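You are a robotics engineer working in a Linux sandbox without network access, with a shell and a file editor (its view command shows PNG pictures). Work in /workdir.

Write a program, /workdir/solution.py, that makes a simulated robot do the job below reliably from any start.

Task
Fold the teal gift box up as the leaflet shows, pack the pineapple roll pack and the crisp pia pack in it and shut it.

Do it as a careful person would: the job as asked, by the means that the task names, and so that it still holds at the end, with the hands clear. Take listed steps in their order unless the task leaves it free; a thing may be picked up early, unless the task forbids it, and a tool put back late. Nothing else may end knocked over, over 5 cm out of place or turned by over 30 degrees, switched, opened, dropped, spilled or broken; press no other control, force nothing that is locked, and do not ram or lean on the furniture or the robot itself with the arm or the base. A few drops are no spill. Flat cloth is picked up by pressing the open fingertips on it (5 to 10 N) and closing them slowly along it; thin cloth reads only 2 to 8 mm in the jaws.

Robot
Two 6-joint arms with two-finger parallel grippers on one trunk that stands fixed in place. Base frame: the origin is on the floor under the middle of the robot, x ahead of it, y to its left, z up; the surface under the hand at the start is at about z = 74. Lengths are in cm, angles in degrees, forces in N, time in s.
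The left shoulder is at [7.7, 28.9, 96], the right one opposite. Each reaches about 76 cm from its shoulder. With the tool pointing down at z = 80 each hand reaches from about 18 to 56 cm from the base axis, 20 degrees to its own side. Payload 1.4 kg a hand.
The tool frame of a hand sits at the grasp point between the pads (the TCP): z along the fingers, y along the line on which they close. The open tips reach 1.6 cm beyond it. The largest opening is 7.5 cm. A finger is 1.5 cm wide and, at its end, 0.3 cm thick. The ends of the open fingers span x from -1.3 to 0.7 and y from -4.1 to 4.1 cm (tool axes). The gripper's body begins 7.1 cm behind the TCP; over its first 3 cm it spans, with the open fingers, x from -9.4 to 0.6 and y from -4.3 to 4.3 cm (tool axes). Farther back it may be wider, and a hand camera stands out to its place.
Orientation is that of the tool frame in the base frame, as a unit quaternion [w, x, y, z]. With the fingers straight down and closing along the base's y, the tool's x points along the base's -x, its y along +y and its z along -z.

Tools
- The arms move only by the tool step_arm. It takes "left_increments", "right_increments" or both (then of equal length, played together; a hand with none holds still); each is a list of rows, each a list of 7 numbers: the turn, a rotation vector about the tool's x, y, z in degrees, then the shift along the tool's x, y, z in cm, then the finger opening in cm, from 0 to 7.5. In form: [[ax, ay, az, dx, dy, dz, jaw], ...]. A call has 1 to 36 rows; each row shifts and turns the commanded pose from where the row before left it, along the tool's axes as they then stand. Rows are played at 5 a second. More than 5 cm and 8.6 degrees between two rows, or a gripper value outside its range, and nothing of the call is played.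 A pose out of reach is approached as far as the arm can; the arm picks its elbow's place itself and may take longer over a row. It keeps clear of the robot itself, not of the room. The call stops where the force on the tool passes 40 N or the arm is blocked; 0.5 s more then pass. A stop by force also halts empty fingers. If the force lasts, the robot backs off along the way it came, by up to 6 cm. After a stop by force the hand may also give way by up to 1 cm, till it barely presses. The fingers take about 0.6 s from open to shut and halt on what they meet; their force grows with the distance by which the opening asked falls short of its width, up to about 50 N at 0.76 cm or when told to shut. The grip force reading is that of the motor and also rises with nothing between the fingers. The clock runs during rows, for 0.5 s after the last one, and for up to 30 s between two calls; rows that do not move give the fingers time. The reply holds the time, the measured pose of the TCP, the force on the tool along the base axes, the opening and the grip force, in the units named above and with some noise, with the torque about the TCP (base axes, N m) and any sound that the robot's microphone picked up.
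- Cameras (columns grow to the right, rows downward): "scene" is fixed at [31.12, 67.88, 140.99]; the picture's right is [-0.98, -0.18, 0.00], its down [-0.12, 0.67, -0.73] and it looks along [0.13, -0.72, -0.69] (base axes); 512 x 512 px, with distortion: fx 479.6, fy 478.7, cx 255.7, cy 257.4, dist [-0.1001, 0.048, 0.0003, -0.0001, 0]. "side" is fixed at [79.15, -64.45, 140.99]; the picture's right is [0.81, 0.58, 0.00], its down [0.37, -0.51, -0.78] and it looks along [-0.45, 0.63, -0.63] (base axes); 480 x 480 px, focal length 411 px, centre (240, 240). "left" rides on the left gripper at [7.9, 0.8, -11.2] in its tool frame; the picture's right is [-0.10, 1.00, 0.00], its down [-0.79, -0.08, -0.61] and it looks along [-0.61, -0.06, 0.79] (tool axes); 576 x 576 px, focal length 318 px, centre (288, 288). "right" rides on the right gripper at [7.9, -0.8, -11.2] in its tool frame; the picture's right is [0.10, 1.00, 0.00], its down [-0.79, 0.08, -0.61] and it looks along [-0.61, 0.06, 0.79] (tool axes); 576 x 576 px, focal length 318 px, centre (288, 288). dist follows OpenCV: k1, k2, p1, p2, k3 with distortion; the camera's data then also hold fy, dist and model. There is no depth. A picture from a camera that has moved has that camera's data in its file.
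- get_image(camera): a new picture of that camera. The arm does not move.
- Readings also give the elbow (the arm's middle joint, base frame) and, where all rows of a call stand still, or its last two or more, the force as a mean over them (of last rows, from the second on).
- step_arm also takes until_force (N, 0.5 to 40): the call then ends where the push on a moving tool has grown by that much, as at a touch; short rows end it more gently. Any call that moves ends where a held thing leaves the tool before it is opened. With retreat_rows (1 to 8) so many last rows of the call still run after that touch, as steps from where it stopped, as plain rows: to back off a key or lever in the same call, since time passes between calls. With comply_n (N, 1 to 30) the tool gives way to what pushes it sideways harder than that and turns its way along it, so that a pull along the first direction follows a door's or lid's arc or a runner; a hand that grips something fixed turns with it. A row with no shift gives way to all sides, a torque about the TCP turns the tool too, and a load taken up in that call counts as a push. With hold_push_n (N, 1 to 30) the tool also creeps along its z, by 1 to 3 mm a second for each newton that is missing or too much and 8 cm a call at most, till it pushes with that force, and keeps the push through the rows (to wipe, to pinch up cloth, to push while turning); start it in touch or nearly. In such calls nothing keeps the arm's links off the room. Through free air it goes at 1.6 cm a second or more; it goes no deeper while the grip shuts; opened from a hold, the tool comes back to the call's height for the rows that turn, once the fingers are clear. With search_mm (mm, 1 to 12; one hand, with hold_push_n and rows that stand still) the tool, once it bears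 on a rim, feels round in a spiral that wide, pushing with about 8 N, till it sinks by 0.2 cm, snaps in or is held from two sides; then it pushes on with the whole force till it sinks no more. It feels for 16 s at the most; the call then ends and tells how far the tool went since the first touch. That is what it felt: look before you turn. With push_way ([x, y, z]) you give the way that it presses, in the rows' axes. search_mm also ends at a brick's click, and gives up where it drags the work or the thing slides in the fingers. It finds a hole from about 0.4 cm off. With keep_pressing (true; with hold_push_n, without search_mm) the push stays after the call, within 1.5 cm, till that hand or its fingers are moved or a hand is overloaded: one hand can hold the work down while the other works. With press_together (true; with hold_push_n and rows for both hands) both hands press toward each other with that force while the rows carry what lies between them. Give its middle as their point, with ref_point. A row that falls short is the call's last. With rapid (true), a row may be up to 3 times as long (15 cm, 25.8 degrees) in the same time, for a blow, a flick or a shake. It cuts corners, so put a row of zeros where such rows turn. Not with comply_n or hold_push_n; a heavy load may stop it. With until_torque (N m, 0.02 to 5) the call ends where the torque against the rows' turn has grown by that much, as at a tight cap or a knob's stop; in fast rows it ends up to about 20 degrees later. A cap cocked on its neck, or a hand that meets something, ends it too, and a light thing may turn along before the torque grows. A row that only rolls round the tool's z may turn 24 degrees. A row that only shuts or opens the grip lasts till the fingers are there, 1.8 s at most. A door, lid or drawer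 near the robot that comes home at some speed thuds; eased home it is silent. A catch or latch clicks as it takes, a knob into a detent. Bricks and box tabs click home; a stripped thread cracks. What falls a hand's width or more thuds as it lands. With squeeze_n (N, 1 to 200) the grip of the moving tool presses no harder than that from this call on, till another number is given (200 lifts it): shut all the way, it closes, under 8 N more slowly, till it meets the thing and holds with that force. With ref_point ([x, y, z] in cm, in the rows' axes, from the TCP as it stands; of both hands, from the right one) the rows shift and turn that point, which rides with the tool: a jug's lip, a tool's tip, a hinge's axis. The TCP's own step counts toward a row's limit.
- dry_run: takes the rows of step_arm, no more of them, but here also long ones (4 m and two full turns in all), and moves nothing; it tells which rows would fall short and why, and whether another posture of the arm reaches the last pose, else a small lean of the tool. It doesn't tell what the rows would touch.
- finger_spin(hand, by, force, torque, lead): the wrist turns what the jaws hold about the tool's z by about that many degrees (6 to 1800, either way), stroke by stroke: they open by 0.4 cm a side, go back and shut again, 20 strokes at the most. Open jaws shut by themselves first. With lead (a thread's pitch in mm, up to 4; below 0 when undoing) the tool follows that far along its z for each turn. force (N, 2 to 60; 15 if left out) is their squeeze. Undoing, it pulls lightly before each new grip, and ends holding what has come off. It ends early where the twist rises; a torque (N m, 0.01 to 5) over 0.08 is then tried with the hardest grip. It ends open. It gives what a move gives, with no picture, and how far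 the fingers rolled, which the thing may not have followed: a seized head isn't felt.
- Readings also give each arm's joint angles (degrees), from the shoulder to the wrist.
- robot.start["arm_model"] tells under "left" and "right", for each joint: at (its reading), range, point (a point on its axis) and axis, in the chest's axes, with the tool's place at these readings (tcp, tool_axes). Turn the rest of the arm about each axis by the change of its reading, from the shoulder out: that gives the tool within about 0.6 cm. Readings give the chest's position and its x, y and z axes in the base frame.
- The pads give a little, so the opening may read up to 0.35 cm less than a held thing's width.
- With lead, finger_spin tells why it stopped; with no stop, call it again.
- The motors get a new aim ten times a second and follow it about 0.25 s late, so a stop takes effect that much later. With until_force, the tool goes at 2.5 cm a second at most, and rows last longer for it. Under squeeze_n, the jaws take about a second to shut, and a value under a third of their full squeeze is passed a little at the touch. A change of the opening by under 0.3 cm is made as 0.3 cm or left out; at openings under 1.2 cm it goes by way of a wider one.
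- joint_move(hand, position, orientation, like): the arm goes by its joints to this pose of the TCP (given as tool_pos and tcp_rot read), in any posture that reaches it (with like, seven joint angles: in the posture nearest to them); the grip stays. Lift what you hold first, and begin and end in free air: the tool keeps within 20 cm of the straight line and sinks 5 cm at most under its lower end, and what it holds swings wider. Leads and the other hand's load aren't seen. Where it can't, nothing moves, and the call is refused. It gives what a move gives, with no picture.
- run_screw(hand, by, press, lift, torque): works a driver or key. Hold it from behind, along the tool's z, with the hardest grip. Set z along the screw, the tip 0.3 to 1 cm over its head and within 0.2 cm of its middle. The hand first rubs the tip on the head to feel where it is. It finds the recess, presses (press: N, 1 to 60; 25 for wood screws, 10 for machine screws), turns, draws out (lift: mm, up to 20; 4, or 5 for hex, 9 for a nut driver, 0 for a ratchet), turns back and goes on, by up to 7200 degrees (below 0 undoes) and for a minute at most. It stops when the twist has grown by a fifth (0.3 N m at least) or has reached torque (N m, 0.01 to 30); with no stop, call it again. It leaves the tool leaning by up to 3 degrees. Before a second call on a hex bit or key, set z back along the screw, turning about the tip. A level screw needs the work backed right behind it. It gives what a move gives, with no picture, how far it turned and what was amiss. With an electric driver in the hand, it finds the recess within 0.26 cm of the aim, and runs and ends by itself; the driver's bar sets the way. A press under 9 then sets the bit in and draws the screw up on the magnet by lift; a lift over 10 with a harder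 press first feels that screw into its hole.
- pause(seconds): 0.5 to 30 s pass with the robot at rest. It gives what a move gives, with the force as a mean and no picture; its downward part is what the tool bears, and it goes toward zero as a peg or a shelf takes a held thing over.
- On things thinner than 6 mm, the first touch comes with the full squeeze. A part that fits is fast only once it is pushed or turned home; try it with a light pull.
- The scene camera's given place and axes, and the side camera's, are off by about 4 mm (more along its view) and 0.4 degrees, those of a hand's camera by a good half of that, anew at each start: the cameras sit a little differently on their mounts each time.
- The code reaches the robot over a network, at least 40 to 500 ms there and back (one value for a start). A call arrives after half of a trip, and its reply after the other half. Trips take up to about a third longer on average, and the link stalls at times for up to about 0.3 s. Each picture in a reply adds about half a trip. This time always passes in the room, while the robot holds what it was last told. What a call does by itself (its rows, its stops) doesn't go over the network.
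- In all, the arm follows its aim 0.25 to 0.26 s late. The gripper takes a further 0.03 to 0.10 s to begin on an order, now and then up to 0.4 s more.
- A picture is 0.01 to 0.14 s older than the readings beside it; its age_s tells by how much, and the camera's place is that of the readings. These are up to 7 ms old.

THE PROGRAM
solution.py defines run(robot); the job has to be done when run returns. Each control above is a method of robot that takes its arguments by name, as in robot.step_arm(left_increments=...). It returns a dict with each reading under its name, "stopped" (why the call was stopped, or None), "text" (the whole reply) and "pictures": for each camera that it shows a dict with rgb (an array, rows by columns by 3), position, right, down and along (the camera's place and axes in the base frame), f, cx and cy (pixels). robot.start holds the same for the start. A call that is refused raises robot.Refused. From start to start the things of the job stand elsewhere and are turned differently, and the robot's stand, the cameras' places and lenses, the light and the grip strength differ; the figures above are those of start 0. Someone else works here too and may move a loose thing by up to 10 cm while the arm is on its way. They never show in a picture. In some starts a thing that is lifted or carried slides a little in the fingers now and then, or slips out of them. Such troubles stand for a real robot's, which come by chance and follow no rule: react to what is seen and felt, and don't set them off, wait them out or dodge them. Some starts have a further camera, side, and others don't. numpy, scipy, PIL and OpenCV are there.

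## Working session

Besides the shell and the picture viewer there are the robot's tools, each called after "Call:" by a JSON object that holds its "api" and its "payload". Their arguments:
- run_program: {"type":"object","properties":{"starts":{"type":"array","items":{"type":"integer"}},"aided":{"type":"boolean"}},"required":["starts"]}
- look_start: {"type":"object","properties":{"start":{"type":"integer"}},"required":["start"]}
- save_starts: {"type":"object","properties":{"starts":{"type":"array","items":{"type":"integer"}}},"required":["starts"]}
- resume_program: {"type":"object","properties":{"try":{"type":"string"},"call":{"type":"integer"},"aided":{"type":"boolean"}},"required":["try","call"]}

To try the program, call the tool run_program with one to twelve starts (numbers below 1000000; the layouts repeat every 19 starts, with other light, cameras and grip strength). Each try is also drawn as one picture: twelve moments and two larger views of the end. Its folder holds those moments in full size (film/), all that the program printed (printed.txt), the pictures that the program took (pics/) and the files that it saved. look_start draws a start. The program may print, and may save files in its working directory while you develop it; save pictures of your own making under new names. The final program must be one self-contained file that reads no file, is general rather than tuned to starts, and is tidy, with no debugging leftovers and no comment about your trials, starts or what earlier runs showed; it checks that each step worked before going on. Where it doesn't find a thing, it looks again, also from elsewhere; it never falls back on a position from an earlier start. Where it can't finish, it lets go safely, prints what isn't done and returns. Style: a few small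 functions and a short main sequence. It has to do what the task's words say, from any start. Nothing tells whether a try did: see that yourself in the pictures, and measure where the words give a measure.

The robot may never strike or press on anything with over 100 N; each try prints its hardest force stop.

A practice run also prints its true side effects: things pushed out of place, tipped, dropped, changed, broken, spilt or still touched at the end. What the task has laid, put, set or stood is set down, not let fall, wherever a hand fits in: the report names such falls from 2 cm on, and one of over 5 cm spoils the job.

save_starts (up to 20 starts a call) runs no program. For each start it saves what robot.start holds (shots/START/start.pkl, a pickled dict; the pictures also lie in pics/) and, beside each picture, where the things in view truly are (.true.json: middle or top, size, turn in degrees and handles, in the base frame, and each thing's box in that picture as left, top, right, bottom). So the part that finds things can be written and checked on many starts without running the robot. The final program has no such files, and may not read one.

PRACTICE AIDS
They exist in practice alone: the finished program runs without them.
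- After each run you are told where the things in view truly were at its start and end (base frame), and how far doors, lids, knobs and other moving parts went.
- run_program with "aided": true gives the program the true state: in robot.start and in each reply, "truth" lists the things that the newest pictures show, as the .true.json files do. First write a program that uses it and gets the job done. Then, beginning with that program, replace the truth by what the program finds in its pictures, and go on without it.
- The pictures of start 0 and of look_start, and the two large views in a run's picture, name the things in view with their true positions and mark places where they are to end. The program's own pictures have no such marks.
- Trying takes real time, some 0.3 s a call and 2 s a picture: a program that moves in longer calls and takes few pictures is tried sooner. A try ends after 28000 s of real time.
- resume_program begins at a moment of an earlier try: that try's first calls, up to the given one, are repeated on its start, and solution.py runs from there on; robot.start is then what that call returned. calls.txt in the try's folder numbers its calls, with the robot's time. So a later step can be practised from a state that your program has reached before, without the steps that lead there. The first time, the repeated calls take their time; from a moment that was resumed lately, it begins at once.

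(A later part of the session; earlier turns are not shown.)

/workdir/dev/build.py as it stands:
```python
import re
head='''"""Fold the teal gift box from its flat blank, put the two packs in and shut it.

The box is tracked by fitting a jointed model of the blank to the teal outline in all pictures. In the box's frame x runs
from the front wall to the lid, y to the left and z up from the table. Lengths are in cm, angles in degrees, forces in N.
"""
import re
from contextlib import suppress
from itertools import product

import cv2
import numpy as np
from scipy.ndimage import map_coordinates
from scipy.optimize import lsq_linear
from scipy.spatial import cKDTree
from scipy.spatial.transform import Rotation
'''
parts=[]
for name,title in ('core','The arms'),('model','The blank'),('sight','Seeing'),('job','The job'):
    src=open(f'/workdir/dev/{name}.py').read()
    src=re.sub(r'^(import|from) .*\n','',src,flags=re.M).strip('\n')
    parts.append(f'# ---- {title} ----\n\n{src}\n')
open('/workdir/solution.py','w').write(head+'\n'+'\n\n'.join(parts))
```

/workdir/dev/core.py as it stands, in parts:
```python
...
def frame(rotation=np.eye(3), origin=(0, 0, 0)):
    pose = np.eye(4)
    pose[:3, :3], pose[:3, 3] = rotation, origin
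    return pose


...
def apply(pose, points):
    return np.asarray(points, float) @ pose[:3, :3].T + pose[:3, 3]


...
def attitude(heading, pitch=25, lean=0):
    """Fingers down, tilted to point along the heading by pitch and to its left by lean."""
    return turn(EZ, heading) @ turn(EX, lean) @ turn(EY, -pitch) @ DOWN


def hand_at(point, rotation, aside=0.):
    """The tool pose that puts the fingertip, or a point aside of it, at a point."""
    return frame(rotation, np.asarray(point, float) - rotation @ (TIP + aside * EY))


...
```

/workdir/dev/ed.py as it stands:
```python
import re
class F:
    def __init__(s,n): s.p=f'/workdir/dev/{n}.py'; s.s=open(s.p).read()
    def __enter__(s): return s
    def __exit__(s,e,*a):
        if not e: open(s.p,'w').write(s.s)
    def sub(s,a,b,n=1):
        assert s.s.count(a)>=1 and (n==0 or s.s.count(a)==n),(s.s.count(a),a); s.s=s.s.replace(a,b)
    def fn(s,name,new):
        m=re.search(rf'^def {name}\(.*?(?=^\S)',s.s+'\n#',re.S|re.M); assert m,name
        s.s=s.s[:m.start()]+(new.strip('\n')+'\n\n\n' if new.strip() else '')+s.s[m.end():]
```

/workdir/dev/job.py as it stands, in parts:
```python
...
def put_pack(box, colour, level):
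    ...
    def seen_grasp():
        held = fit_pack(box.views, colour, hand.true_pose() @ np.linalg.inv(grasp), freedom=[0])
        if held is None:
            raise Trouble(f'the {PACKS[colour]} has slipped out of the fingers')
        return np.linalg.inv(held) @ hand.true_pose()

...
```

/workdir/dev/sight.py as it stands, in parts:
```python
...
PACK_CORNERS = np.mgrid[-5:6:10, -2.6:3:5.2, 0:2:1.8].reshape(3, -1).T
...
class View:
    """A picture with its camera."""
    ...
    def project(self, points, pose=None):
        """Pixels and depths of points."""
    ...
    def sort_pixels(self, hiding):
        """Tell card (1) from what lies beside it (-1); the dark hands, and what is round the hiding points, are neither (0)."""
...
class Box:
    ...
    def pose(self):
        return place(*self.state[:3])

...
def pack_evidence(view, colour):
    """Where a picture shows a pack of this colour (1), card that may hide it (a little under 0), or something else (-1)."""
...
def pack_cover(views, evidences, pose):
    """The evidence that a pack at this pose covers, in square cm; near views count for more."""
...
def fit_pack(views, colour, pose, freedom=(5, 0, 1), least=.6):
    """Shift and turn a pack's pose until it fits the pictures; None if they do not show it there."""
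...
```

```bash
cd /workdir; sed -n 1,110p dev/sight.py; sed -n '/^def pack_evidence/,/^def fit_pack/p' dev/sight.py
```

```text
from itertools import product
from model import *
from scipy.ndimage import map_coordinates
from scipy.spatial import cKDTree

FOLDS = list(PANELS)[1:]
FINGER = np.array([(.55, 4.49, -1), (.55, 4.03, 1.55), (.55, 3.76, 1.6), (-.3, 3.74, 1.6), (-2, 3.74, -.3)])
PACK_CORNERS = np.mgrid[-5:6:10, -2.6:3:5.2, 0:2:1.8].reshape(3, -1).T
SLIDE = {'x': 1.2, 'y': 1.2, 'yaw': 4}
SHRINK = 3


def twist(numbers):
    return frame(turn(numbers[3:6], 1), numbers[:3])


def place(x, y, yaw):
    return frame(turn(EZ, yaw), (x, y, TABLE))


def along_outline(corners, spacing):
    """Evenly spaced points of a line through the corners, and the way that it runs at each."""
    points, ways = [], []
    for a, b in zip(corners, corners[1:]):
        count = int(np.linalg.norm(b - a) / spacing) + 1
        points += [a + (b - a) * (i + .5) / count for i in range(count)]
        ways += count * [(b - a) / np.linalg.norm(b - a)]
    return np.array(points), np.array(ways)


RIMS = [along_outline(np.array([(x, y, CARD / 2) for x, y in outline + outline[:1]]), .7) for *_, outline in PANELS.values()]
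RIM, RIM_WAY = map(np.vstack, zip(*RIMS))
RIM_PANEL = np.repeat(np.arange(len(RIMS)), [len(points) for points, _ in RIMS])


def box_rims(box, folds):
    """The points along all panels' rims, with the rims' ways and the panels' normals there."""
    poses = np.array([box @ panel_pose(name, folds) for name in PANELS])[RIM_PANEL]
    points, ways = (np.einsum('nij,nj->ni', poses[:, :3, :3], vectors) for vectors in (RIM, RIM_WAY))
    return points + poses[:, :3, 3], ways, poses[:, :3, 2]


def sample(image, pixels):
    return map_coordinates(image, [pixels[..., 1], pixels[..., 0]], order=1, output=float)


def square_to(ways):
    return ways[:, ::-1] * [1, -1] / (np.linalg.norm(ways, axis=1, keepdims=True) + 1e-9)


class View:
    """A picture with its camera."""

    def __init__(self, camera, picture):
        self.camera, self.lens = camera, picture
        axes = np.array([picture['right'], picture['down'], picture['along']]).T
        self.given = self.pose = frame(Rotation.from_matrix(axes).as_matrix(), picture['position'])
        self.red, self.green, self.blue = cv2.GaussianBlur(picture['rgb'].astype(np.float32), (0, 0), .7).transpose(2, 0, 1) + 8

    def project(self, points, pose=None):
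        """Pixels and depths of points."""
        pose, lens = self.pose if pose is None else pose, self.lens
        local = (points - pose[:3, 3]) @ pose[:3, :3]
        rays = local[..., :2] / np.maximum(local[..., 2:], .5)
        if 'dist' in lens:
            radius = np.minimum((rays ** 2).sum(-1, keepdims=True), 1)
            rays = rays * (1 + lens['dist'][0] * radius + lens['dist'][1] * radius ** 2)
        return rays * (lens['f'], lens.get('fy', lens['f'])) + (lens['cx'] - .5, lens['cy'] - .5), local[..., 2]

    def sort_pixels(self, hiding):
        """Tell card (1) from what lies beside it (-1); the dark hands, and what is round the hiding points, are neither (0)."""
        teal = (self.green > 1.43 * self.red) & (self.blue < 1.3 * self.green)
        teal = cv2.morphologyEx(teal.astype(np.uint8), cv2.MORPH_OPEN, np.ones((3, 3)))
        self.clear = (np.maximum(self.red, self.green) > 78).astype(np.uint8)
        for pixel, depth in zip(*self.project(hiding)):
            if depth > 7:
                cv2.circle(self.clear, pixel.astype(int), int(5.5 * self.lens['f'] / depth), 0, -1)
        self.evidence = np.where(teal, 1, -1. * self.clear).astype(np.float32)
        self.coarse = cv2.resize(self.evidence, None, fx=1 / SHRINK, fy=1 / SHRINK, interpolation=cv2.INTER_AREA)
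        self.trace_edges(teal)

    def trace_edges(self, teal):
        """Where the card ends against something other than the robot, finer than a pixel."""
        contours = [line[:, 0] for line in cv2.findContours(teal, cv2.RETR_LIST, cv2.CHAIN_APPROX_NONE)[0] if len(line) > 30]
        points = np.vstack(contours + [np.zeros((1, 2))])
        normals = square_to(np.vstack([np.roll(line, 3, 0) - np.roll(line, -3, 0) for line in contours] + [np.zeros((1, 2))]))
        across = points[:, None] + normals[:, None] * np.arange(-3, 7.1, .5)[:, None]
        red, green = sample(self.red, across) + 1e-6, sample(self.green, across)
        tint = green - red * (green[:, 14:].sum(1) / red[:, 14:].sum(1))[:, None]
        share = np.clip(tint[:, 1:14] / np.maximum(tint[:, :2].mean(1, keepdims=True), 1), 0, 1)
        keep = (sample(self.clear, across[:, 17]) > .5) & (tint[:, :2].mean(1) > .25 * green[:, :2].mean(1))
        self.edges = np.c_[points + normals * (share.sum(1, keepdims=True) / 2 - 2.75), normals][keep]

    def faces(self, rims, pose=None):
        """Pixels and depths of the rims of those faces of the card that are turned to the camera."""
        points, _, normals = rims
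        eye = (self.pose if pose is None else pose)[:3, 3]
        side = np.sign(((eye - points) * normals).sum(1, keepdims=True))
        return *self.project(points + side * normals * CARD / 2, pose), side

    def paint(self, pixels, shrink=1):
        mask = np.zeros((self.coarse if shrink > 1 else self.evidence).shape, np.uint8)
        corners = (((pixels + .5) / shrink - .5) * 8).astype(np.int32)
        for number in range(len(PANELS)):
            cv2.fillPoly(mask, [corners[RIM_PANEL == number]], 1, shift=3)
        return mask

    def covered(self, rims):
        """The evidence that a box of this shape covers, in square cm."""
        pixels, depths, _ = self.faces(rims)
def pack_evidence(view, colour):
    """Where a picture shows a pack of this colour (1), card that may hide it (a little under 0), or something else (-1)."""
    warm, purple = view.red / view.green, view.red * view.blue / view.green ** 2
    shown = (purple < .75) & (warm > .92) if colour == 'yellow' else (purple > 1.3) & (warm > 1.3)
    shown = cv2.medianBlur(shown.astype(np.uint8), 3)
    evidence = np.minimum(view.evidence, -.4 * view.evidence)
    for contour in cv2.findContours(shown, cv2.RETR_EXTERNAL, cv2.CHAIN_APPROX_SIMPLE)[0]:
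        cv2.fillConvexPoly(evidence, cv2.convexHull(contour), 1)
    return evidence


def pack_cover(views, evidences, pose):
    """The evidence that a pack at this pose covers, in square cm; near views count for more."""
    covered = []
    for view, evidence in zip(views, evidences):
        pixels, depths = view.project(apply(pose, PACK_CORNERS))
        mask = cv2.fillConvexPoly(np.zeros(evidence.shape, np.uint8), cv2.convexHull((8 * pixels).astype(np.int32)), 1, shift=3)
        covered.append(evidence[mask > 0] * (depths.min() > 3) * 25 * depths.mean() / view.lens['f'] ** 2)
    return np.hstack(covered)


def fit_pack(views, colour, pose, freedom=(5, 0, 1), least=.6):
```

```bash
cd /workdir; cat > /tmp/v.py <<'EOF'
import cv2,numpy as np
rows=[]
for s,ps in ((105,(582,588)),(109,(604,611)),(111,(574,581))):
    rows.append(np.vstack([cv2.resize(cv2.imread(f'/workdir/runs/142_start{s}/pics/{p}_left.png'),(400,400)) for p in ps]))
cv2.imwrite('/tmp/a.png',np.hstack(rows))
EOF
python3 /tmp/v.py; cat runs/142_start105/pics/588_left.json; tail -25 runs/142_start105/calls.txt | head -14
```

```text
{"position": [25.9, 20.32, 81.3], "right": [-0.0099, 0.9992, 0.0385], "down": [0.2262, -0.0352, 0.9735], "along": [0.9741, 0.0183, -0.2256], "f": 317.5, "cx": 288.0, "cy": 288.0, "age_s": 0.104}549 743.4 s step_arm
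550 744.4 s step_arm
551 744.4 s get_image
552 746.1 s step_arm
553 747.3 s step_arm
554 748.4 s step_arm
555 749.4 s step_arm
556 750.8 s step_arm
557 750.9 s get_image
558 752.3 s step_arm
559 753.9 s step_arm
560 757.4 s step_arm
561 758.8 s step_arm
562 760.4 s step_arm
```

View /tmp/a.png

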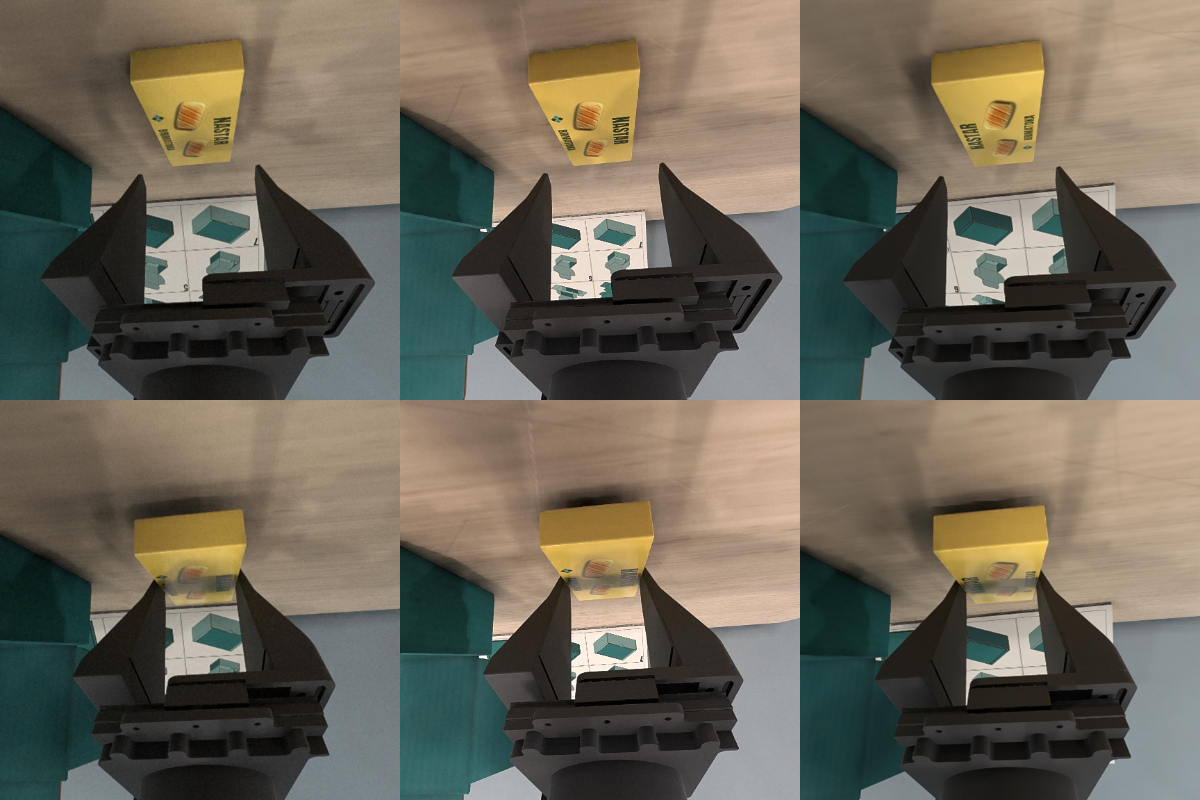

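```bash
cd /workdir; sed -n '/    def view(/,/    def fits/p' dev/sight.py | head -60; cat > /tmp/h.py <<'EOF'
import sys,json,glob,re,os
from job import *
np.set_printoptions(precision=2,suppress=True,linewidth=200)
def load(f):
    p=json.load(open(f[:-4]+'.json')); p['rgb']=cv2.imread(f)[...,::-1]; side=f[:-4].split('_')[-1]
    v=View(side,p); v.sort_pixels(np.zeros((0,3))); return v,side
def mount(side):
    s=1 if side=='left' else -1
    return frame(Rotation.from_matrix(np.array([[-.1*s,1,0],[-.79,-.08*s,-.61],[-.61,-.06*s,.79]]).T).as_matrix(),(7.9,.8*s,-11.2))
grasp=hand_at((-.1,0,.45),attitude(0,38)); ims=[]
for d in sorted(glob.glob('/workdir/runs/142_*')):
    o=[]
    for f in sorted(glob.glob(d+'/pics/*_left.png')+glob.glob(d+'/pics/*_right.png')):
        j=json.load(open(f[:-4]+'.json'))
        if not(j['along'][0]>.95 and abs(j['along'][2]+.22)<.1 and j['down'][2]>.9) or int(os.path.basename(f)[:3])<400: continue
        z=j['position'][2]; y=abs(j['position'][1])
        if not (z<82.3 or 86<z<88.5 and y<6): continue
        v,side=load(f); c='yellow' if side=='left' else 'red'; pose=v.pose@np.linalg.inv(mount(side))@np.linalg.inv(grasp); ev=pack_evidence(v,c)
        p=fit_pack([v],c,pose,freedom=[0],least=-1); cov=pack_cover([v],[ev],pose if p is None else p)
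        o.append(f"{os.path.basename(f)[:5]}{'lo' if z<83 else 'hi'} {cov.sum()/np.abs(cov).sum():.2f}/{cov.sum():.0f} dx{(np.linalg.inv(pose)@p)[0,3] if p is not None else 9:.1f}")
        if len(o) in(1,) :
            im=cv2.imread(f); im[ev>0]=im[ev>0]//2+np.uint8([100,0,0]); cv2.polylines(im,[cv2.convexHull(v.project(apply(pose if p is None else p,PACK_CORNERS))[0].astype(np.int32))],True,(0,0,255)); ims.append(im[100:340,150:410])
    print(d[-3:],' | '.join(o))
cv2.imwrite('/tmp/a.png',np.vstack([np.hstack(ims[i:i+4]) for i in (0,4,8)]))
EOF
dev/py /tmp/h.py
```

```text
    def view(self, camera, picture=None):
        view = View(camera, picture or self.robot.get_image(camera=camera)['pictures'][camera])
        if camera in self.hands:
            hand = self.hands[camera]
            view.joints = hand.invert(view.given @ np.linalg.inv(self.given_mounts[camera]), hand.joints)[0]
        strain = 4 if camera in self.hands and self.hands[camera].push.any() else 1
        for i in range(9, 15):
            self.doubt((camera, i), strain * self.prior[self.names.index((camera, i))], 0)
        view.pose = self.camera_pose(view, self.state)
        contents = [apply(self.pose, (0, 0, 2))] if self.filled else []
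        view.sort_pixels(np.vstack([hand.links() for side, hand in self.hands.items() if side != camera] + contents))
        return view

    def search(self, views, reach, sweep):
        """Try places and turns of the box all about, and take the one that covers the most card."""
        for view in views:
            view.pose = self.camera_pose(view, self.state)
        inner = box_rims(np.eye(4), self.folds)[0]
        inner = np.vstack([.7 * inner[RIM_PANEL == i] + .3 * inner[RIM_PANEL == i].mean(0) for i in range(len(PANELS))])[::5]
        for step, reach, sweep in (2.5, reach, sweep), (.8, 3, 12):
            shifts = np.mgrid[-reach:reach + .1:step, -reach:reach + .1:step, 0:1].reshape(3, -1).T
            turns, scores = np.arange(-sweep, sweep + 1, 4 * step), []
            for yaw in turns:
                points = apply(place(*self.state[:3] + (0, 0, yaw)), inner) + shifts[:, None]
                scores.append(sum(sample(view.coarse, view.project(points)[0] / SHRINK).sum(1) for view in views))
            best_turn, best_shift = np.unravel_index(np.argmax(scores), np.shape(scores))
            self.state[:3] += (*shifts[best_shift, :2], turns[best_turn])

    def scan(self, views):
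        """A rough fit by area, one doubtful number after the other."""
        spreads = np.sqrt(np.diag(self.covariance))
        doubtful = [i for i in np.argsort(-spreads) if i < 3 + len(FOLDS) and spreads[i] > (.5 if i < 2 else 2 if i == 2 else 5)]

        def merit(state):
            rims = self.rims(state)
            return sum(view.covered(rims).sum() for view in views) - (((state - self.state)[doubtful] / spreads[doubtful]) ** 2).sum() / 2

        state = self.state.copy()
        for steps in np.linspace(-3, 3, 9), np.linspace(-1.2, 1.2, 7), np.linspace(-.4, .4, 5):
            for i in doubtful:
                state = max(state + np.outer(steps * spreads[i], np.eye(len(state))[i]), key=merit)
        return state

    def offsets(self, views, matches, state):
        """How far each matched point of the outline lies outside its edge, in units of the edge's noise."""
        rims = self.rims(state)
        return np.hstack([((view.faces([part[numbers] for part in rims], self.camera_pose(view, state))[0] - edges) * normals).sum(1) / noise
                          for view, (numbers, edges, normals, noise) in zip(views, matches)])

    def fit(self, views, reaches=(16, 10, 6, 4, 3)):
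        """Weigh the pictures' edges against what was known before."""
        live = np.flatnonzero(np.diag(self.covariance) > 0)
        known, state = np.linalg.inv(self.covariance[np.ix_(live, live)]), self.scan(views)
        for reach in reaches:
            rims = self.rims(state)
            for view in views:
                view.pose = self.camera_pose(view, state)
            matches = [view.match(rims, reach) for view in views]
            offsets = self.offsets(views, matches, state)
            slope = np.array([self.offsets(views, matches, state + .01 * unit) - offsets for unit in np.eye(len(state))[live]]).T / .01
100 533_llo 0.67/47 dx-0.5 | 539_lhi 0.95/67 dx-0.5 | 565_rlo 0.76/53 dx-0.4 | 571_rhi 0.98/64 dx-0.3
101 524_llo 0.68/48 dx-0.5 | 529_lhi 0.95/67 dx-0.5 | 553_rlo 0.69/46 dx-0.0 | 559_rhi 0.95/60 dx-0.1
102 557_llo 0.52/35 dx-0.3 | 562_lhi 0.90/58 dx-0.3 | 588_rlo 0.72/51 dx-0.4 | 593_rhi 0.95/62 dx-0.4
103 542_llo 0.73/53 dx-0.5 | 549_lhi 0.97/71 dx-0.6 | 575_rlo 0.58/42 dx-0.6 | 580_rhi 0.91/61 dx-0.7
104 540_llo 0.53/35 dx-0.0 | 565_llo 0.49/37 dx-0.8 | 589_llo 0.47/32 dx-0.3 | 614_llo 0.54/37 dx-0.3 | 620_lhi 0.91/60 dx-0.3 | 645_rlo 0.69/47 dx-0.4 | 650_rhi 0.90/56 dx-0.4
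105 519_llo 0.54/37 dx-0.3 | 542_llo 0.55/39 dx-0.5 | 565_llo 0.54/38 dx-0.4 | 588_llo 0.52/37 dx-0.5
106 591_llo 0.44/38 dx-1.6 | 597_lhi 0.85/68 dx-1.7 | 622_rlo 0.71/53 dx-0.8 | 626_rhi 0.94/65 dx-0.9
107 535_llo 0.56/36 dx0.0 | 560_llo 0.58/44 dx-0.9 | 567_lhi 0.91/67 dx-1.0 | 591_rlo 0.69/47 dx-0.3 | 596_rhi 0.92/59 dx-0.4
108 504_llo 0.60/46 dx-0.9 | 510_lhi 0.95/71 dx-0.9
109 539_llo 0.41/31 dx-0.9 | 563_llo 0.39/27 dx-0.4 | 587_llo 0.42/33 dx-1.0 | 611_llo 0.40/31 dx-1.0
110 524_llo 0.62/50 dx-1.4 | 531_lhi 0.88/69 dx-1.4 | 556_rlo 0.71/52 dx-0.7 | 560_rhi 0.93/63 dx-0.7
111 507_llo 0.47/32 dx-0.2 | 532_llo 0.48/35 dx-0.6 | 556_llo 0.45/31 dx-0.4 | 581_llo 0.50/37 dx-0.8
```

View /tmp/a.png

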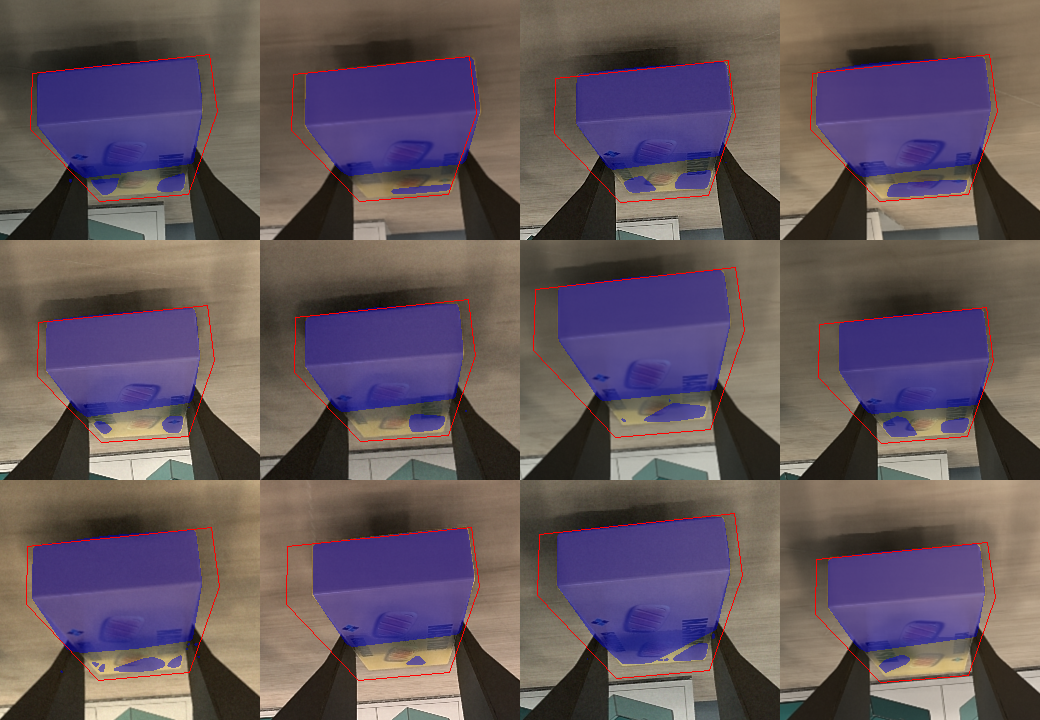

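```bash
cd /workdir; cat > /tmp/e.py <<'EOF'
import sys; sys.path.insert(0,'/workdir/dev')
from ed import *
with F('job') as f:
    f.sub("np.linalg.inv(grasp), freedom=[0])","np.linalg.inv(grasp), freedom=[0], least=.15)")
EOF
python3 /tmp/e.py; dev/py dev/build.py; sed -n 1,75p solution.py; sed -n 200,495p dev/job.py
```

```text
"""Fold the teal gift box from its flat blank, put the two packs in and shut it.

The box is tracked by fitting a jointed model of the blank to the teal outline in all pictures. In the box's frame x runs
from the front wall to the lid, y to the left and z up from the table. Lengths are in cm, angles in degrees, forces in N.
"""
import re
from contextlib import suppress
from itertools import product

import cv2
import numpy as np
from scipy.ndimage import map_coordinates
from scipy.optimize import lsq_linear
from scipy.spatial import cKDTree
from scipy.spatial.transform import Rotation

# ---- The arms ----

TABLE = 74.0
JOINTS = [0, 1, 3, 4, 5, 6]
STICTION = np.array([.42, .95, .88, .9, .7, .75])
SAG = np.array([0, -.15, -.17, 0, 0, 0])
STIFFNESS = np.array([75, 75, 75, 11, 10, 10.])
DOWN = np.diag([-1., 1, -1])
TIP = np.array([.6, 0, 1.3])
BULK = np.array([(7.9, 0, -11.2, 19.4), (0, 0, 0, 20.8)]  # points of the hand, each with the least x that clears the trunk
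                + [(x, y, z, least) for x, z, least in ((0, 1, 17), (0, -7, 18.9), (-9.4, -8, 18.9)) for y in (-4.2, 4.2)])
OPEN = 7.5
EX, EY, EZ = np.eye(3)


class Trouble(Exception):
    """A step cannot be carried on."""


def turn(axis, degrees):
    return cv2.Rodrigues(np.radians(degrees) * np.asarray(axis, float))[0]


def turn_vector(rotation):
    return np.degrees(Rotation.from_matrix(rotation).as_rotvec())


def frame(rotation=np.eye(3), origin=(0, 0, 0)):
    pose = np.eye(4)
    pose[:3, :3], pose[:3, 3] = rotation, origin
    return pose


def moved(pose, x=0., y=0., z=0.):
    return frame(origin=(x, y, z)) @ pose


def apply(pose, points):
    return np.asarray(points, float) @ pose[:3, :3].T + pose[:3, 3]


def gap(a, b):
    """Distance and angle between two poses."""
    cosine = (np.trace(a[:3, :3].T @ b[:3, :3]) - 1) / 2
    return np.linalg.norm(a[:3, 3] - b[:3, 3]), np.degrees(np.arccos(np.clip(cosine, -1, 1)))


def blend(a, b, share):
    twist = turn_vector(a[:3, :3].T @ b[:3, :3])
    return frame(a[:3, :3] @ turn(twist, share), a[:3, 3] + share * (b[:3, 3] - a[:3, 3]))


def attitude(heading, pitch=25, lean=0):
    """Fingers down, tilted to point along the heading by pitch and to its left by lean."""
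    return turn(EZ, heading) @ turn(EX, lean) @ turn(EY, -pitch) @ DOWN


def hand_at(point, rotation, aside=0.):
    """The tool pose that puts the fingertip, or a point aside of it, at a point."""
    start, lift = box.pose, dict.fromkeys(hands, -.2)
    goal = place(np.clip(min(apply(start, [(12.2, 8.7, 0), (12.2, -8.7, 0)])[:, 0]) - 12.7, 28.5, 35), 0, 0)
    play({hand: hand.plan(peg(hand, start, 11, 6), peg(hand, start, 11, 1.2))
          + hand.plan(peg(hand, start, 11, -.5), step=.4, rest=3) for hand in hands})
    for hand in hands:
        hand.level(TABLE)
    length = max(gap(peg(hand, start, 8.7, 0), peg(hand, goal, 8.7, 0))[0] for hand in hands)
    for stop in [(start, 9.9)] + [(blend(start, goal, share), 8.7) for share in np.linspace(0, 1 + .5 / length, int(length / 1.5) + 2)]:
        play({hand: skim(hand, *stop) for hand in hands})
        for hand in hands:
            lift[hand] = max(lift[hand] + .8 * (TABLE + .12 - hand.tip()[2]) + .2 * max(hand.lag() - 1.2, 0), -.6)
    play({hand: hand.plan(peg(hand, goal, 9.5, .8), peg(hand, goal, 10.5, 8), rest=3) for hand in hands})
    withdraw(*hands)
    box.look(dict(x=goal[0, 3], y=0, yaw=0))


def pry(box, hand, flap, edge, out, heading, pitch, top, least):
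    """Lift a flat flap to a height: one finger stands behind its crease while the other draws its edge up."""
    side, foot = np.sign(turn(EZ, heading) @ EY @ out), np.array([*edge, CARD]) + out * (.7 - OPEN)
    pitch = easiest(hand, pitch + np.arange(0, 16, 5),
                    lambda pitch: [box.pose @ hand_at(foot, attitude(heading, pitch, side * lift), -side * 3.4) for lift in (-6, top)])

    def at(z, lift, width=OPEN):
        return box.pose @ hand_at(foot + z * EZ, attitude(heading, pitch, side * lift), -side * width / 2)

    def lever(box, hand):
        hand.move(at(7, -1.5), jaw=OPEN, squeeze=200, rest=3)
        box.look()
        hand.move(at(5, -1.5), at(1.2, -1.5))
        hand.settle()
        hand.move(at(.1, -1.5), at(0, -1.5), push=[-3 * EZ, -25 * EZ], step=.5)
        hand.move(at(0, 1.5, 6.8), push=-25 * EZ, jaw=0, swing=.5, squeeze=4)
        hand.move(at(0, top, 6.7), push=-25 * EZ, swing=3, squeeze=8)
        hand.move(at(.2, top, 6.6), at(2, top), at(8, top / 2), jaw=OPEN, squeeze=200, rest=3)
        box.look({flap: max(box[flap], 14)})

    insist(box, f'lift the {flap} flap', lambda: box.height(flap) > least, lever, hand, tries=6)
    withdraw(hand)


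def pry_front(box):
    hand = box.hands['left' if box['yaw'] > 4 else 'right']
    crowded = hand.sign * box['y'] < -4
    if crowded:
        hand.other.move(sided(hand.other, (30, 42, TABLE + 21), 0, 15), step=4, rest=3)
    pry(box, hand, 'front', (-11.85, 3.5 * hand.sign), -EX, -90 * hand.sign, 15, 38, 1.7)
    if crowded:
        withdraw(hand.other)


def set_up(box, left, right):
    """Bring the blank within reach. If its front may then overhang the table, that is lifted first."""
    box.look(creep=0)
    if box['x'] > 37:
        pry_front(box)
    insist(box, 'slide the blank into place', lambda: 27.5 < box['x'] < 36.3 and abs(box['y']) < 2.5 and abs(box['yaw']) < 7,
           shift_blank, left, right, tries=6)


def lift_back(box, hand, helper):
    """Slip a finger under the raised wing and lift the lid, and the back wall with it, while the helper holds the base."""
    def at(wall, y, x=15.75, z=-.1, lid=0):
        return box.pose @ hand_at(apply(panel_pose('lid', {'back': wall, 'lid': lid}), (x, y, z)), attitude(0, max(10 - wall / 5, 0), -55))

    def hold(z):
        return box.pose @ hand_at((-1.8, -4, z), attitude(80, 30))

    helper.move(hold(7), hold(1.3), jaw=6)
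    helper.settle(.4, 1)
    helper.move(hold(.4), hold(.2), push=[-3 * EZ, -13 * EZ], step=.5, rest=3)
    box.look()
    hand.move(at(0, 13.2, 16.25, 7.3), at(0, 13.2, 16.25, 1.3), jaw=0)
    hand.move(at(0, 13, 16.25, .4), step=.5)
    hand.settle()
    hand.move(at(0, 11, 16.25, .4), at(0, 9.8, 16.25, 1.15), at(0, 8.5, 15.95, .85), at(0, 7.2, z=.45), push=-2 * EY, step=.5)
    walls = 8, 15, 22, 32, 42, 55, 68, 80, 92
    forces = [turn(EY, -wall) @ EZ * (crease(16, wall) + 9 * np.cos(np.radians(wall))) / 9.9 - 2 * EY for wall in walls]
    hand.move(*[at(wall, 6.8, lid=wall / 7) for wall in walls], push=forces, step=1)
    hand.settle(.6, 1)
    hand.move(at(75, 6.8), at(55, 7), at(38, 7.3), at(36, 10, z=-.85), at(36, 14, z=-.85))
    helper.move(hold(.6), hold(7))
    withdraw(hand, helper)
    box.look({'back': 40, 'left wing': 20})


def lid_grip(hand, pose, wall, y=5.5, off=0., slant=63):
    return pose @ panel_pose('lid', {'back': wall}) @ pinch(hand, 17.2, y, slant, off)


def carry(box, hand, x, within=(1.3, 5)):
    """Slide the box by its lid until it stands square at this distance before the robot."""
    def at(pose, wall, *where):
        return hand_at(apply(lid_grip(hand, pose, wall, *where), TIP), lid_grip(hand, pose, max(wall, 60), slant=58 if x > 40 else 66)[:3, :3])

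    def slide(box, hand):
        wall = box['back'] + .45 * box['lid']
        lift = .09 * max(60 - wall, 0)
        hand.move(at(box.pose, wall, 13.5, 1), jaw=6.5, squeeze=200)
        hand.move(at(box.pose, wall, 5.5, 1), at(box.pose, wall, 5.5, lift), step=1.5)
        hand.settle(.3, 1)
        clamp(hand, 'lid', 40)
        hand.move(at(goal, 88 if x > 40 else wall, 5.5, lift), step=1)
        hand.settle(.2, 2)
        hand.grip(6.5)
        hand.move(at(goal, wall + 3), at(goal, wall + 3, 13.5), step=1.5)
        withdraw(hand)
        box.look({'x': x, 'y': 0, 'yaw': 0, 'back': wall, 'left wing': 12, 'lid': 2})

    goal = place(x, 0, 0)
    insist(box, 'move the box into reach', lambda: np.less(gap(box.pose, goal), within).all(), slide, hand)


def lift_flaps(box, left, right):
    """Get every panel that has to be taken hold of off the table."""
    def lift(box, *hands):
        pry(box, left, 'left wing', (18.3, 12.35), EY, 0, 30, 38, .65)
        lift_back(box, *hands)

    insist(box, 'lift the back wall', lambda: box['back'] > 30, lift, left, right)
    carry(box, left, 35.7)
    pry_front(box)
    for hand in right, left:
        pry(box, hand, hand.side + ' inner', (1, 20.9 * hand.sign), hand.sign * EY, 0, 15, 42, .75)


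def twist_wall(box, hand, wall, grip, bend, least, leave):
    """Take a wall by its ear and hold it bent far over, until it stays standing."""
    ear = f'{hand.side} {wall} ear'

    def at(angle, out=0., sink=0., bent=None):
        bent = np.interp(angle, (40, 90, 157), (bend, 0, -22)) if bent is None else bent
        return moved(pose @ panel_pose(ear, {wall: angle, ear: bent}) @ moved(grip, y=hand.sign * out), z=-sink)

    def near(out):
        return hand_at(apply(at(max(box[wall], 27), out, bent=box[ear]), TIP), at(first)[:3, :3])

    pose, first = box.pose, max(box[wall], 41)
    hand.move(moved(at(75, 6), z=4), moved(near(3.5), z=2), jaw=2.6, squeeze=200, rest=3)
    box.look()
    pose = box.pose
    hand.move(near(3.5), step=1)
    hand.settle(.2, 2)
    hand.move(near(0), step=1)
    hand.settle(.3, 1)
    for dwell in 20, 30, 30:
        clamp(hand, ear, 30)
        hand.move(*[at(angle, sink=.2) for angle in np.linspace(first, 157, 14)], push=-3 * EZ)
        hand.settle(.2, 1)
        box.robot.pause(seconds=dwell)
        first = least + 2
        hand.move(*[at(angle, sink=.2) for angle in np.linspace(157, first, 8)[1:]], push=-EZ)
        hand.move(at(first), jaw=3.2, rest=4)
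        box.look({wall: first, f'left {wall} ear': -10, f'right {wall} ear': -10})
        if box[wall] > least:
            break
    hand.grip(0, 30)
    hand.move(at(leave, sink=.2, bent=-5), push=-3 * EZ, step=1)
    hand.grip(2.6)
    hand.move(at(leave, 4, bent=-5), moved(at(leave, 6, bent=-5), z=5))
    withdraw(hand)
    box.look({wall: leave})


def raise_walls(box, left, right):
    insist(box, 'stand the back wall up', lambda: box['back'] > 70,
           lambda box, hand: twist_wall(box, hand, 'back', pinch(hand, 9.35, 11.2, 58), 18, 76, 82), right)
    carry(box, left, 42.7)
    insist(box, 'stand the front wall up', lambda: box['front'] > 62,
           lambda box, hand: twist_wall(box, hand, 'front', pinch(hand, -9.45, 11.8, 61), 15, 85, 70), right)


def lean_lid(box, hand, wall):
    hand.move(moved(lid_grip(hand, box.pose, wall), z=-.1), push=-5 * EZ, step=.5)
    hand.settle(.35, 1)
    box.look({'back': wall})


def hold_lid(box, hand, wall):
    """Pinch the standing lid and press the box to the table with it."""
    now = max(box['back'], 74)
    hand.move(lid_grip(hand, box.pose, now, 14, .5), jaw=6, squeeze=200)
    hand.move(lid_grip(hand, box.pose, now, 5.5, .3), lid_grip(hand, box.pose, now), step=1.5)
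    hand.settle(.3, 1)
    clamp(hand, 'lid', 50)
    lean_lid(box, hand, wall)


def let_slip(box, hand):
    """Open a pinch and leave to the side."""
    hand.move(hand.goal, rest=2)
    hand.grip(4.5)
    hand.move(moved(hand.goal, *8.5 * hand.sign * box.pose[:3, 1] + EZ))
    withdraw(hand)


def sweep_ear(box, hand, wall):
    """Push an ear in and far over with the fingertips, so that it stays in."""
    way = [box.pose @ sided(hand, stop[:3], *stop[3:]) for stop in EAR_WAYS[wall]]
    inward = -EX if wall == 'back' else EX
    forces = [crease(5.5, angle) / 4.3 * turn(EZ, -angle * hand.sign * inward[0]) @ inward for angle in (0, 10, 35, 60, 90, 120, 150)]
    hand.move(moved(way[0], y=4 * hand.sign, z=5), way[0], jaw=0, squeeze=200)
    hand.settle(.3, 1)
    hand.move(*way[:5], push=forces[:5], step=1)
    hand.settle(.4, 1)
    hand.move(*way[5:], push=forces[5:], step=1)
    hand.settle(.2, 2)
    box.robot.pause(seconds=2)
    hand.move(*way[5:2:-1], box.pose @ sided(hand, (-1.5 * inward[0], 12, 9), -80, 45), step=1, rest=3)
    box.look({f'{hand.side} {wall} ear': 80, wall: box[wall]})


def nudge_front(box, hand):
    """Push the front wall upright again."""
    def at(x, z):
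        return box.pose @ sided(hand, (x, 5, z), -90, 35, 12)

    hand.move(at(-10.5, 10), at(-10, 4), jaw=0)
    hand.move(at(-6.6, 4), step=1, push=EX)
    hand.settle(.3, 1)
    hand.move(at(-8.5, 4.2), at(-9, 10), step=.8, rest=3)
    box.look({'front': 86})


def fold_ears(box, left, right):
    def open_ears():
        return [wall for wall in EAR_WAYS if box[f'{hand.side} {wall} ear'] < 62]

    def sweep(box, hand, helper):
        carry(box, left, 42.5, (2.2, 6))
        hold_lid(box, helper, 81)
        for wall in open_ears():
            sweep_ear(box, hand, wall)
        withdraw(hand)
        let_slip(box, helper)
        box.look()
        for wall in EAR_WAYS:
            box.measure(f'{hand.side} {wall} ear')

    for hand, helper in (right, left), (left, right):
        insist(box, f'fold the {hand.side} ears in', lambda: not open_ears(), sweep, hand, helper, tries=3)


def of_side(hand, folds):
    return {f'{hand.side} {part}': angle for part, angle in folds.items()}


def side_pose(box, hand, y, z, lean, jaw=0, *_):
    """The pose across a side of the box, with the inner fingertip at this place."""
    deep = np.interp(z, (1.5, 4.6), (1, 0)) * (y < 9)
    return box.pose @ sided(hand, (-2.1 + .8 * deep, y, z), 0, np.interp(y, (14, 19.5), (36 - 5 * deep, 20)), -lean, -jaw / 2)


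def press_tabs(box, hand, squeeze, lean):
    """Pinch a rolled side at its foot and shear it, so that its tabs go down into their slots."""
    hand.move(side_pose(box, hand, 7.8, 1.6, 0), jaw=0, squeeze=squeeze, rest=8)
    if not .4 < hand.width < 2:
        raise Trouble('the side is not between the fingers')
    hand.move(side_pose(box, hand, 8, 1.5, -lean), push=-8 * EZ, swing=2.5, rest=5)
    hand.move(side_pose(box, hand, 8, 1.7, 2 - lean), rest=2)
    hand.move(hand.goal, side_pose(box, hand, 7.7, 1.8, 0), jaw=3, swing=4)


def roll_side(box, hand, helper):
    """Sweep a side up, or catch it if it has sprung back, roll it over the ears between the fingers, and latch it."""
    def at(*stop):
        return side_pose(box, hand, *stop)

    def follow(way, step):
        hand.move(*[at(*stop) for stop in way], jaw=[stop[3] for stop in way], push=[(0, -hand.sign * stop[4], stop[5]) for stop in way], step=step)
        if hand.lag() > 2:
            raise Trouble('the side has jammed')

    hold_lid(box, helper, 88 if box.fixed else 81)
    if not box.fixed:
        nudge_front(box, hand)
        insist(box, 'push the front wall upright', lambda: box['front'] > 83, nudge_front, hand, tries=2)
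    if box[hand.side + ' top'] + box[hand.side + ' inner'] < 65:
        hand.move(moved(at(22.3, 9, 45), x=-3), at(22.3, 5, 45), at(22.3, .9, 45), jaw=0, squeeze=200)
        hand.settle(.2, 2)
        hand.move(at(21.5, .45, 45), at(20.3, .45, 45), at(19.6, 1.1, 45), at(18.6, 1.8, 45), step=.5)
        follow(SIDE_RISE, 1)
        box.look(of_side(hand, {'outer': 88, 'top': 10, 'inner': 32}))
    else:
        hand.move(moved(at(12, 14, 45, OPEN), x=-3), jaw=OPEN, squeeze=200)
        follow(SIDE_CATCH, 1)
    lean_lid(box, helper, 90)
    follow(SIDE_ROLL, .7)
    hand.settle(.3, 1)
    box.look(of_side(hand, LATCHED))
    for squeeze, lean in (32, 15), (30, 20), (26, 24), (40, 26):
        if hand.clicks < 2:
            press_tabs(box, hand, squeeze, lean)
    withdraw(hand)
    let_slip(box, helper)
    box.look(of_side(hand, LATCHED if hand.clicks else SPRUNG))
```

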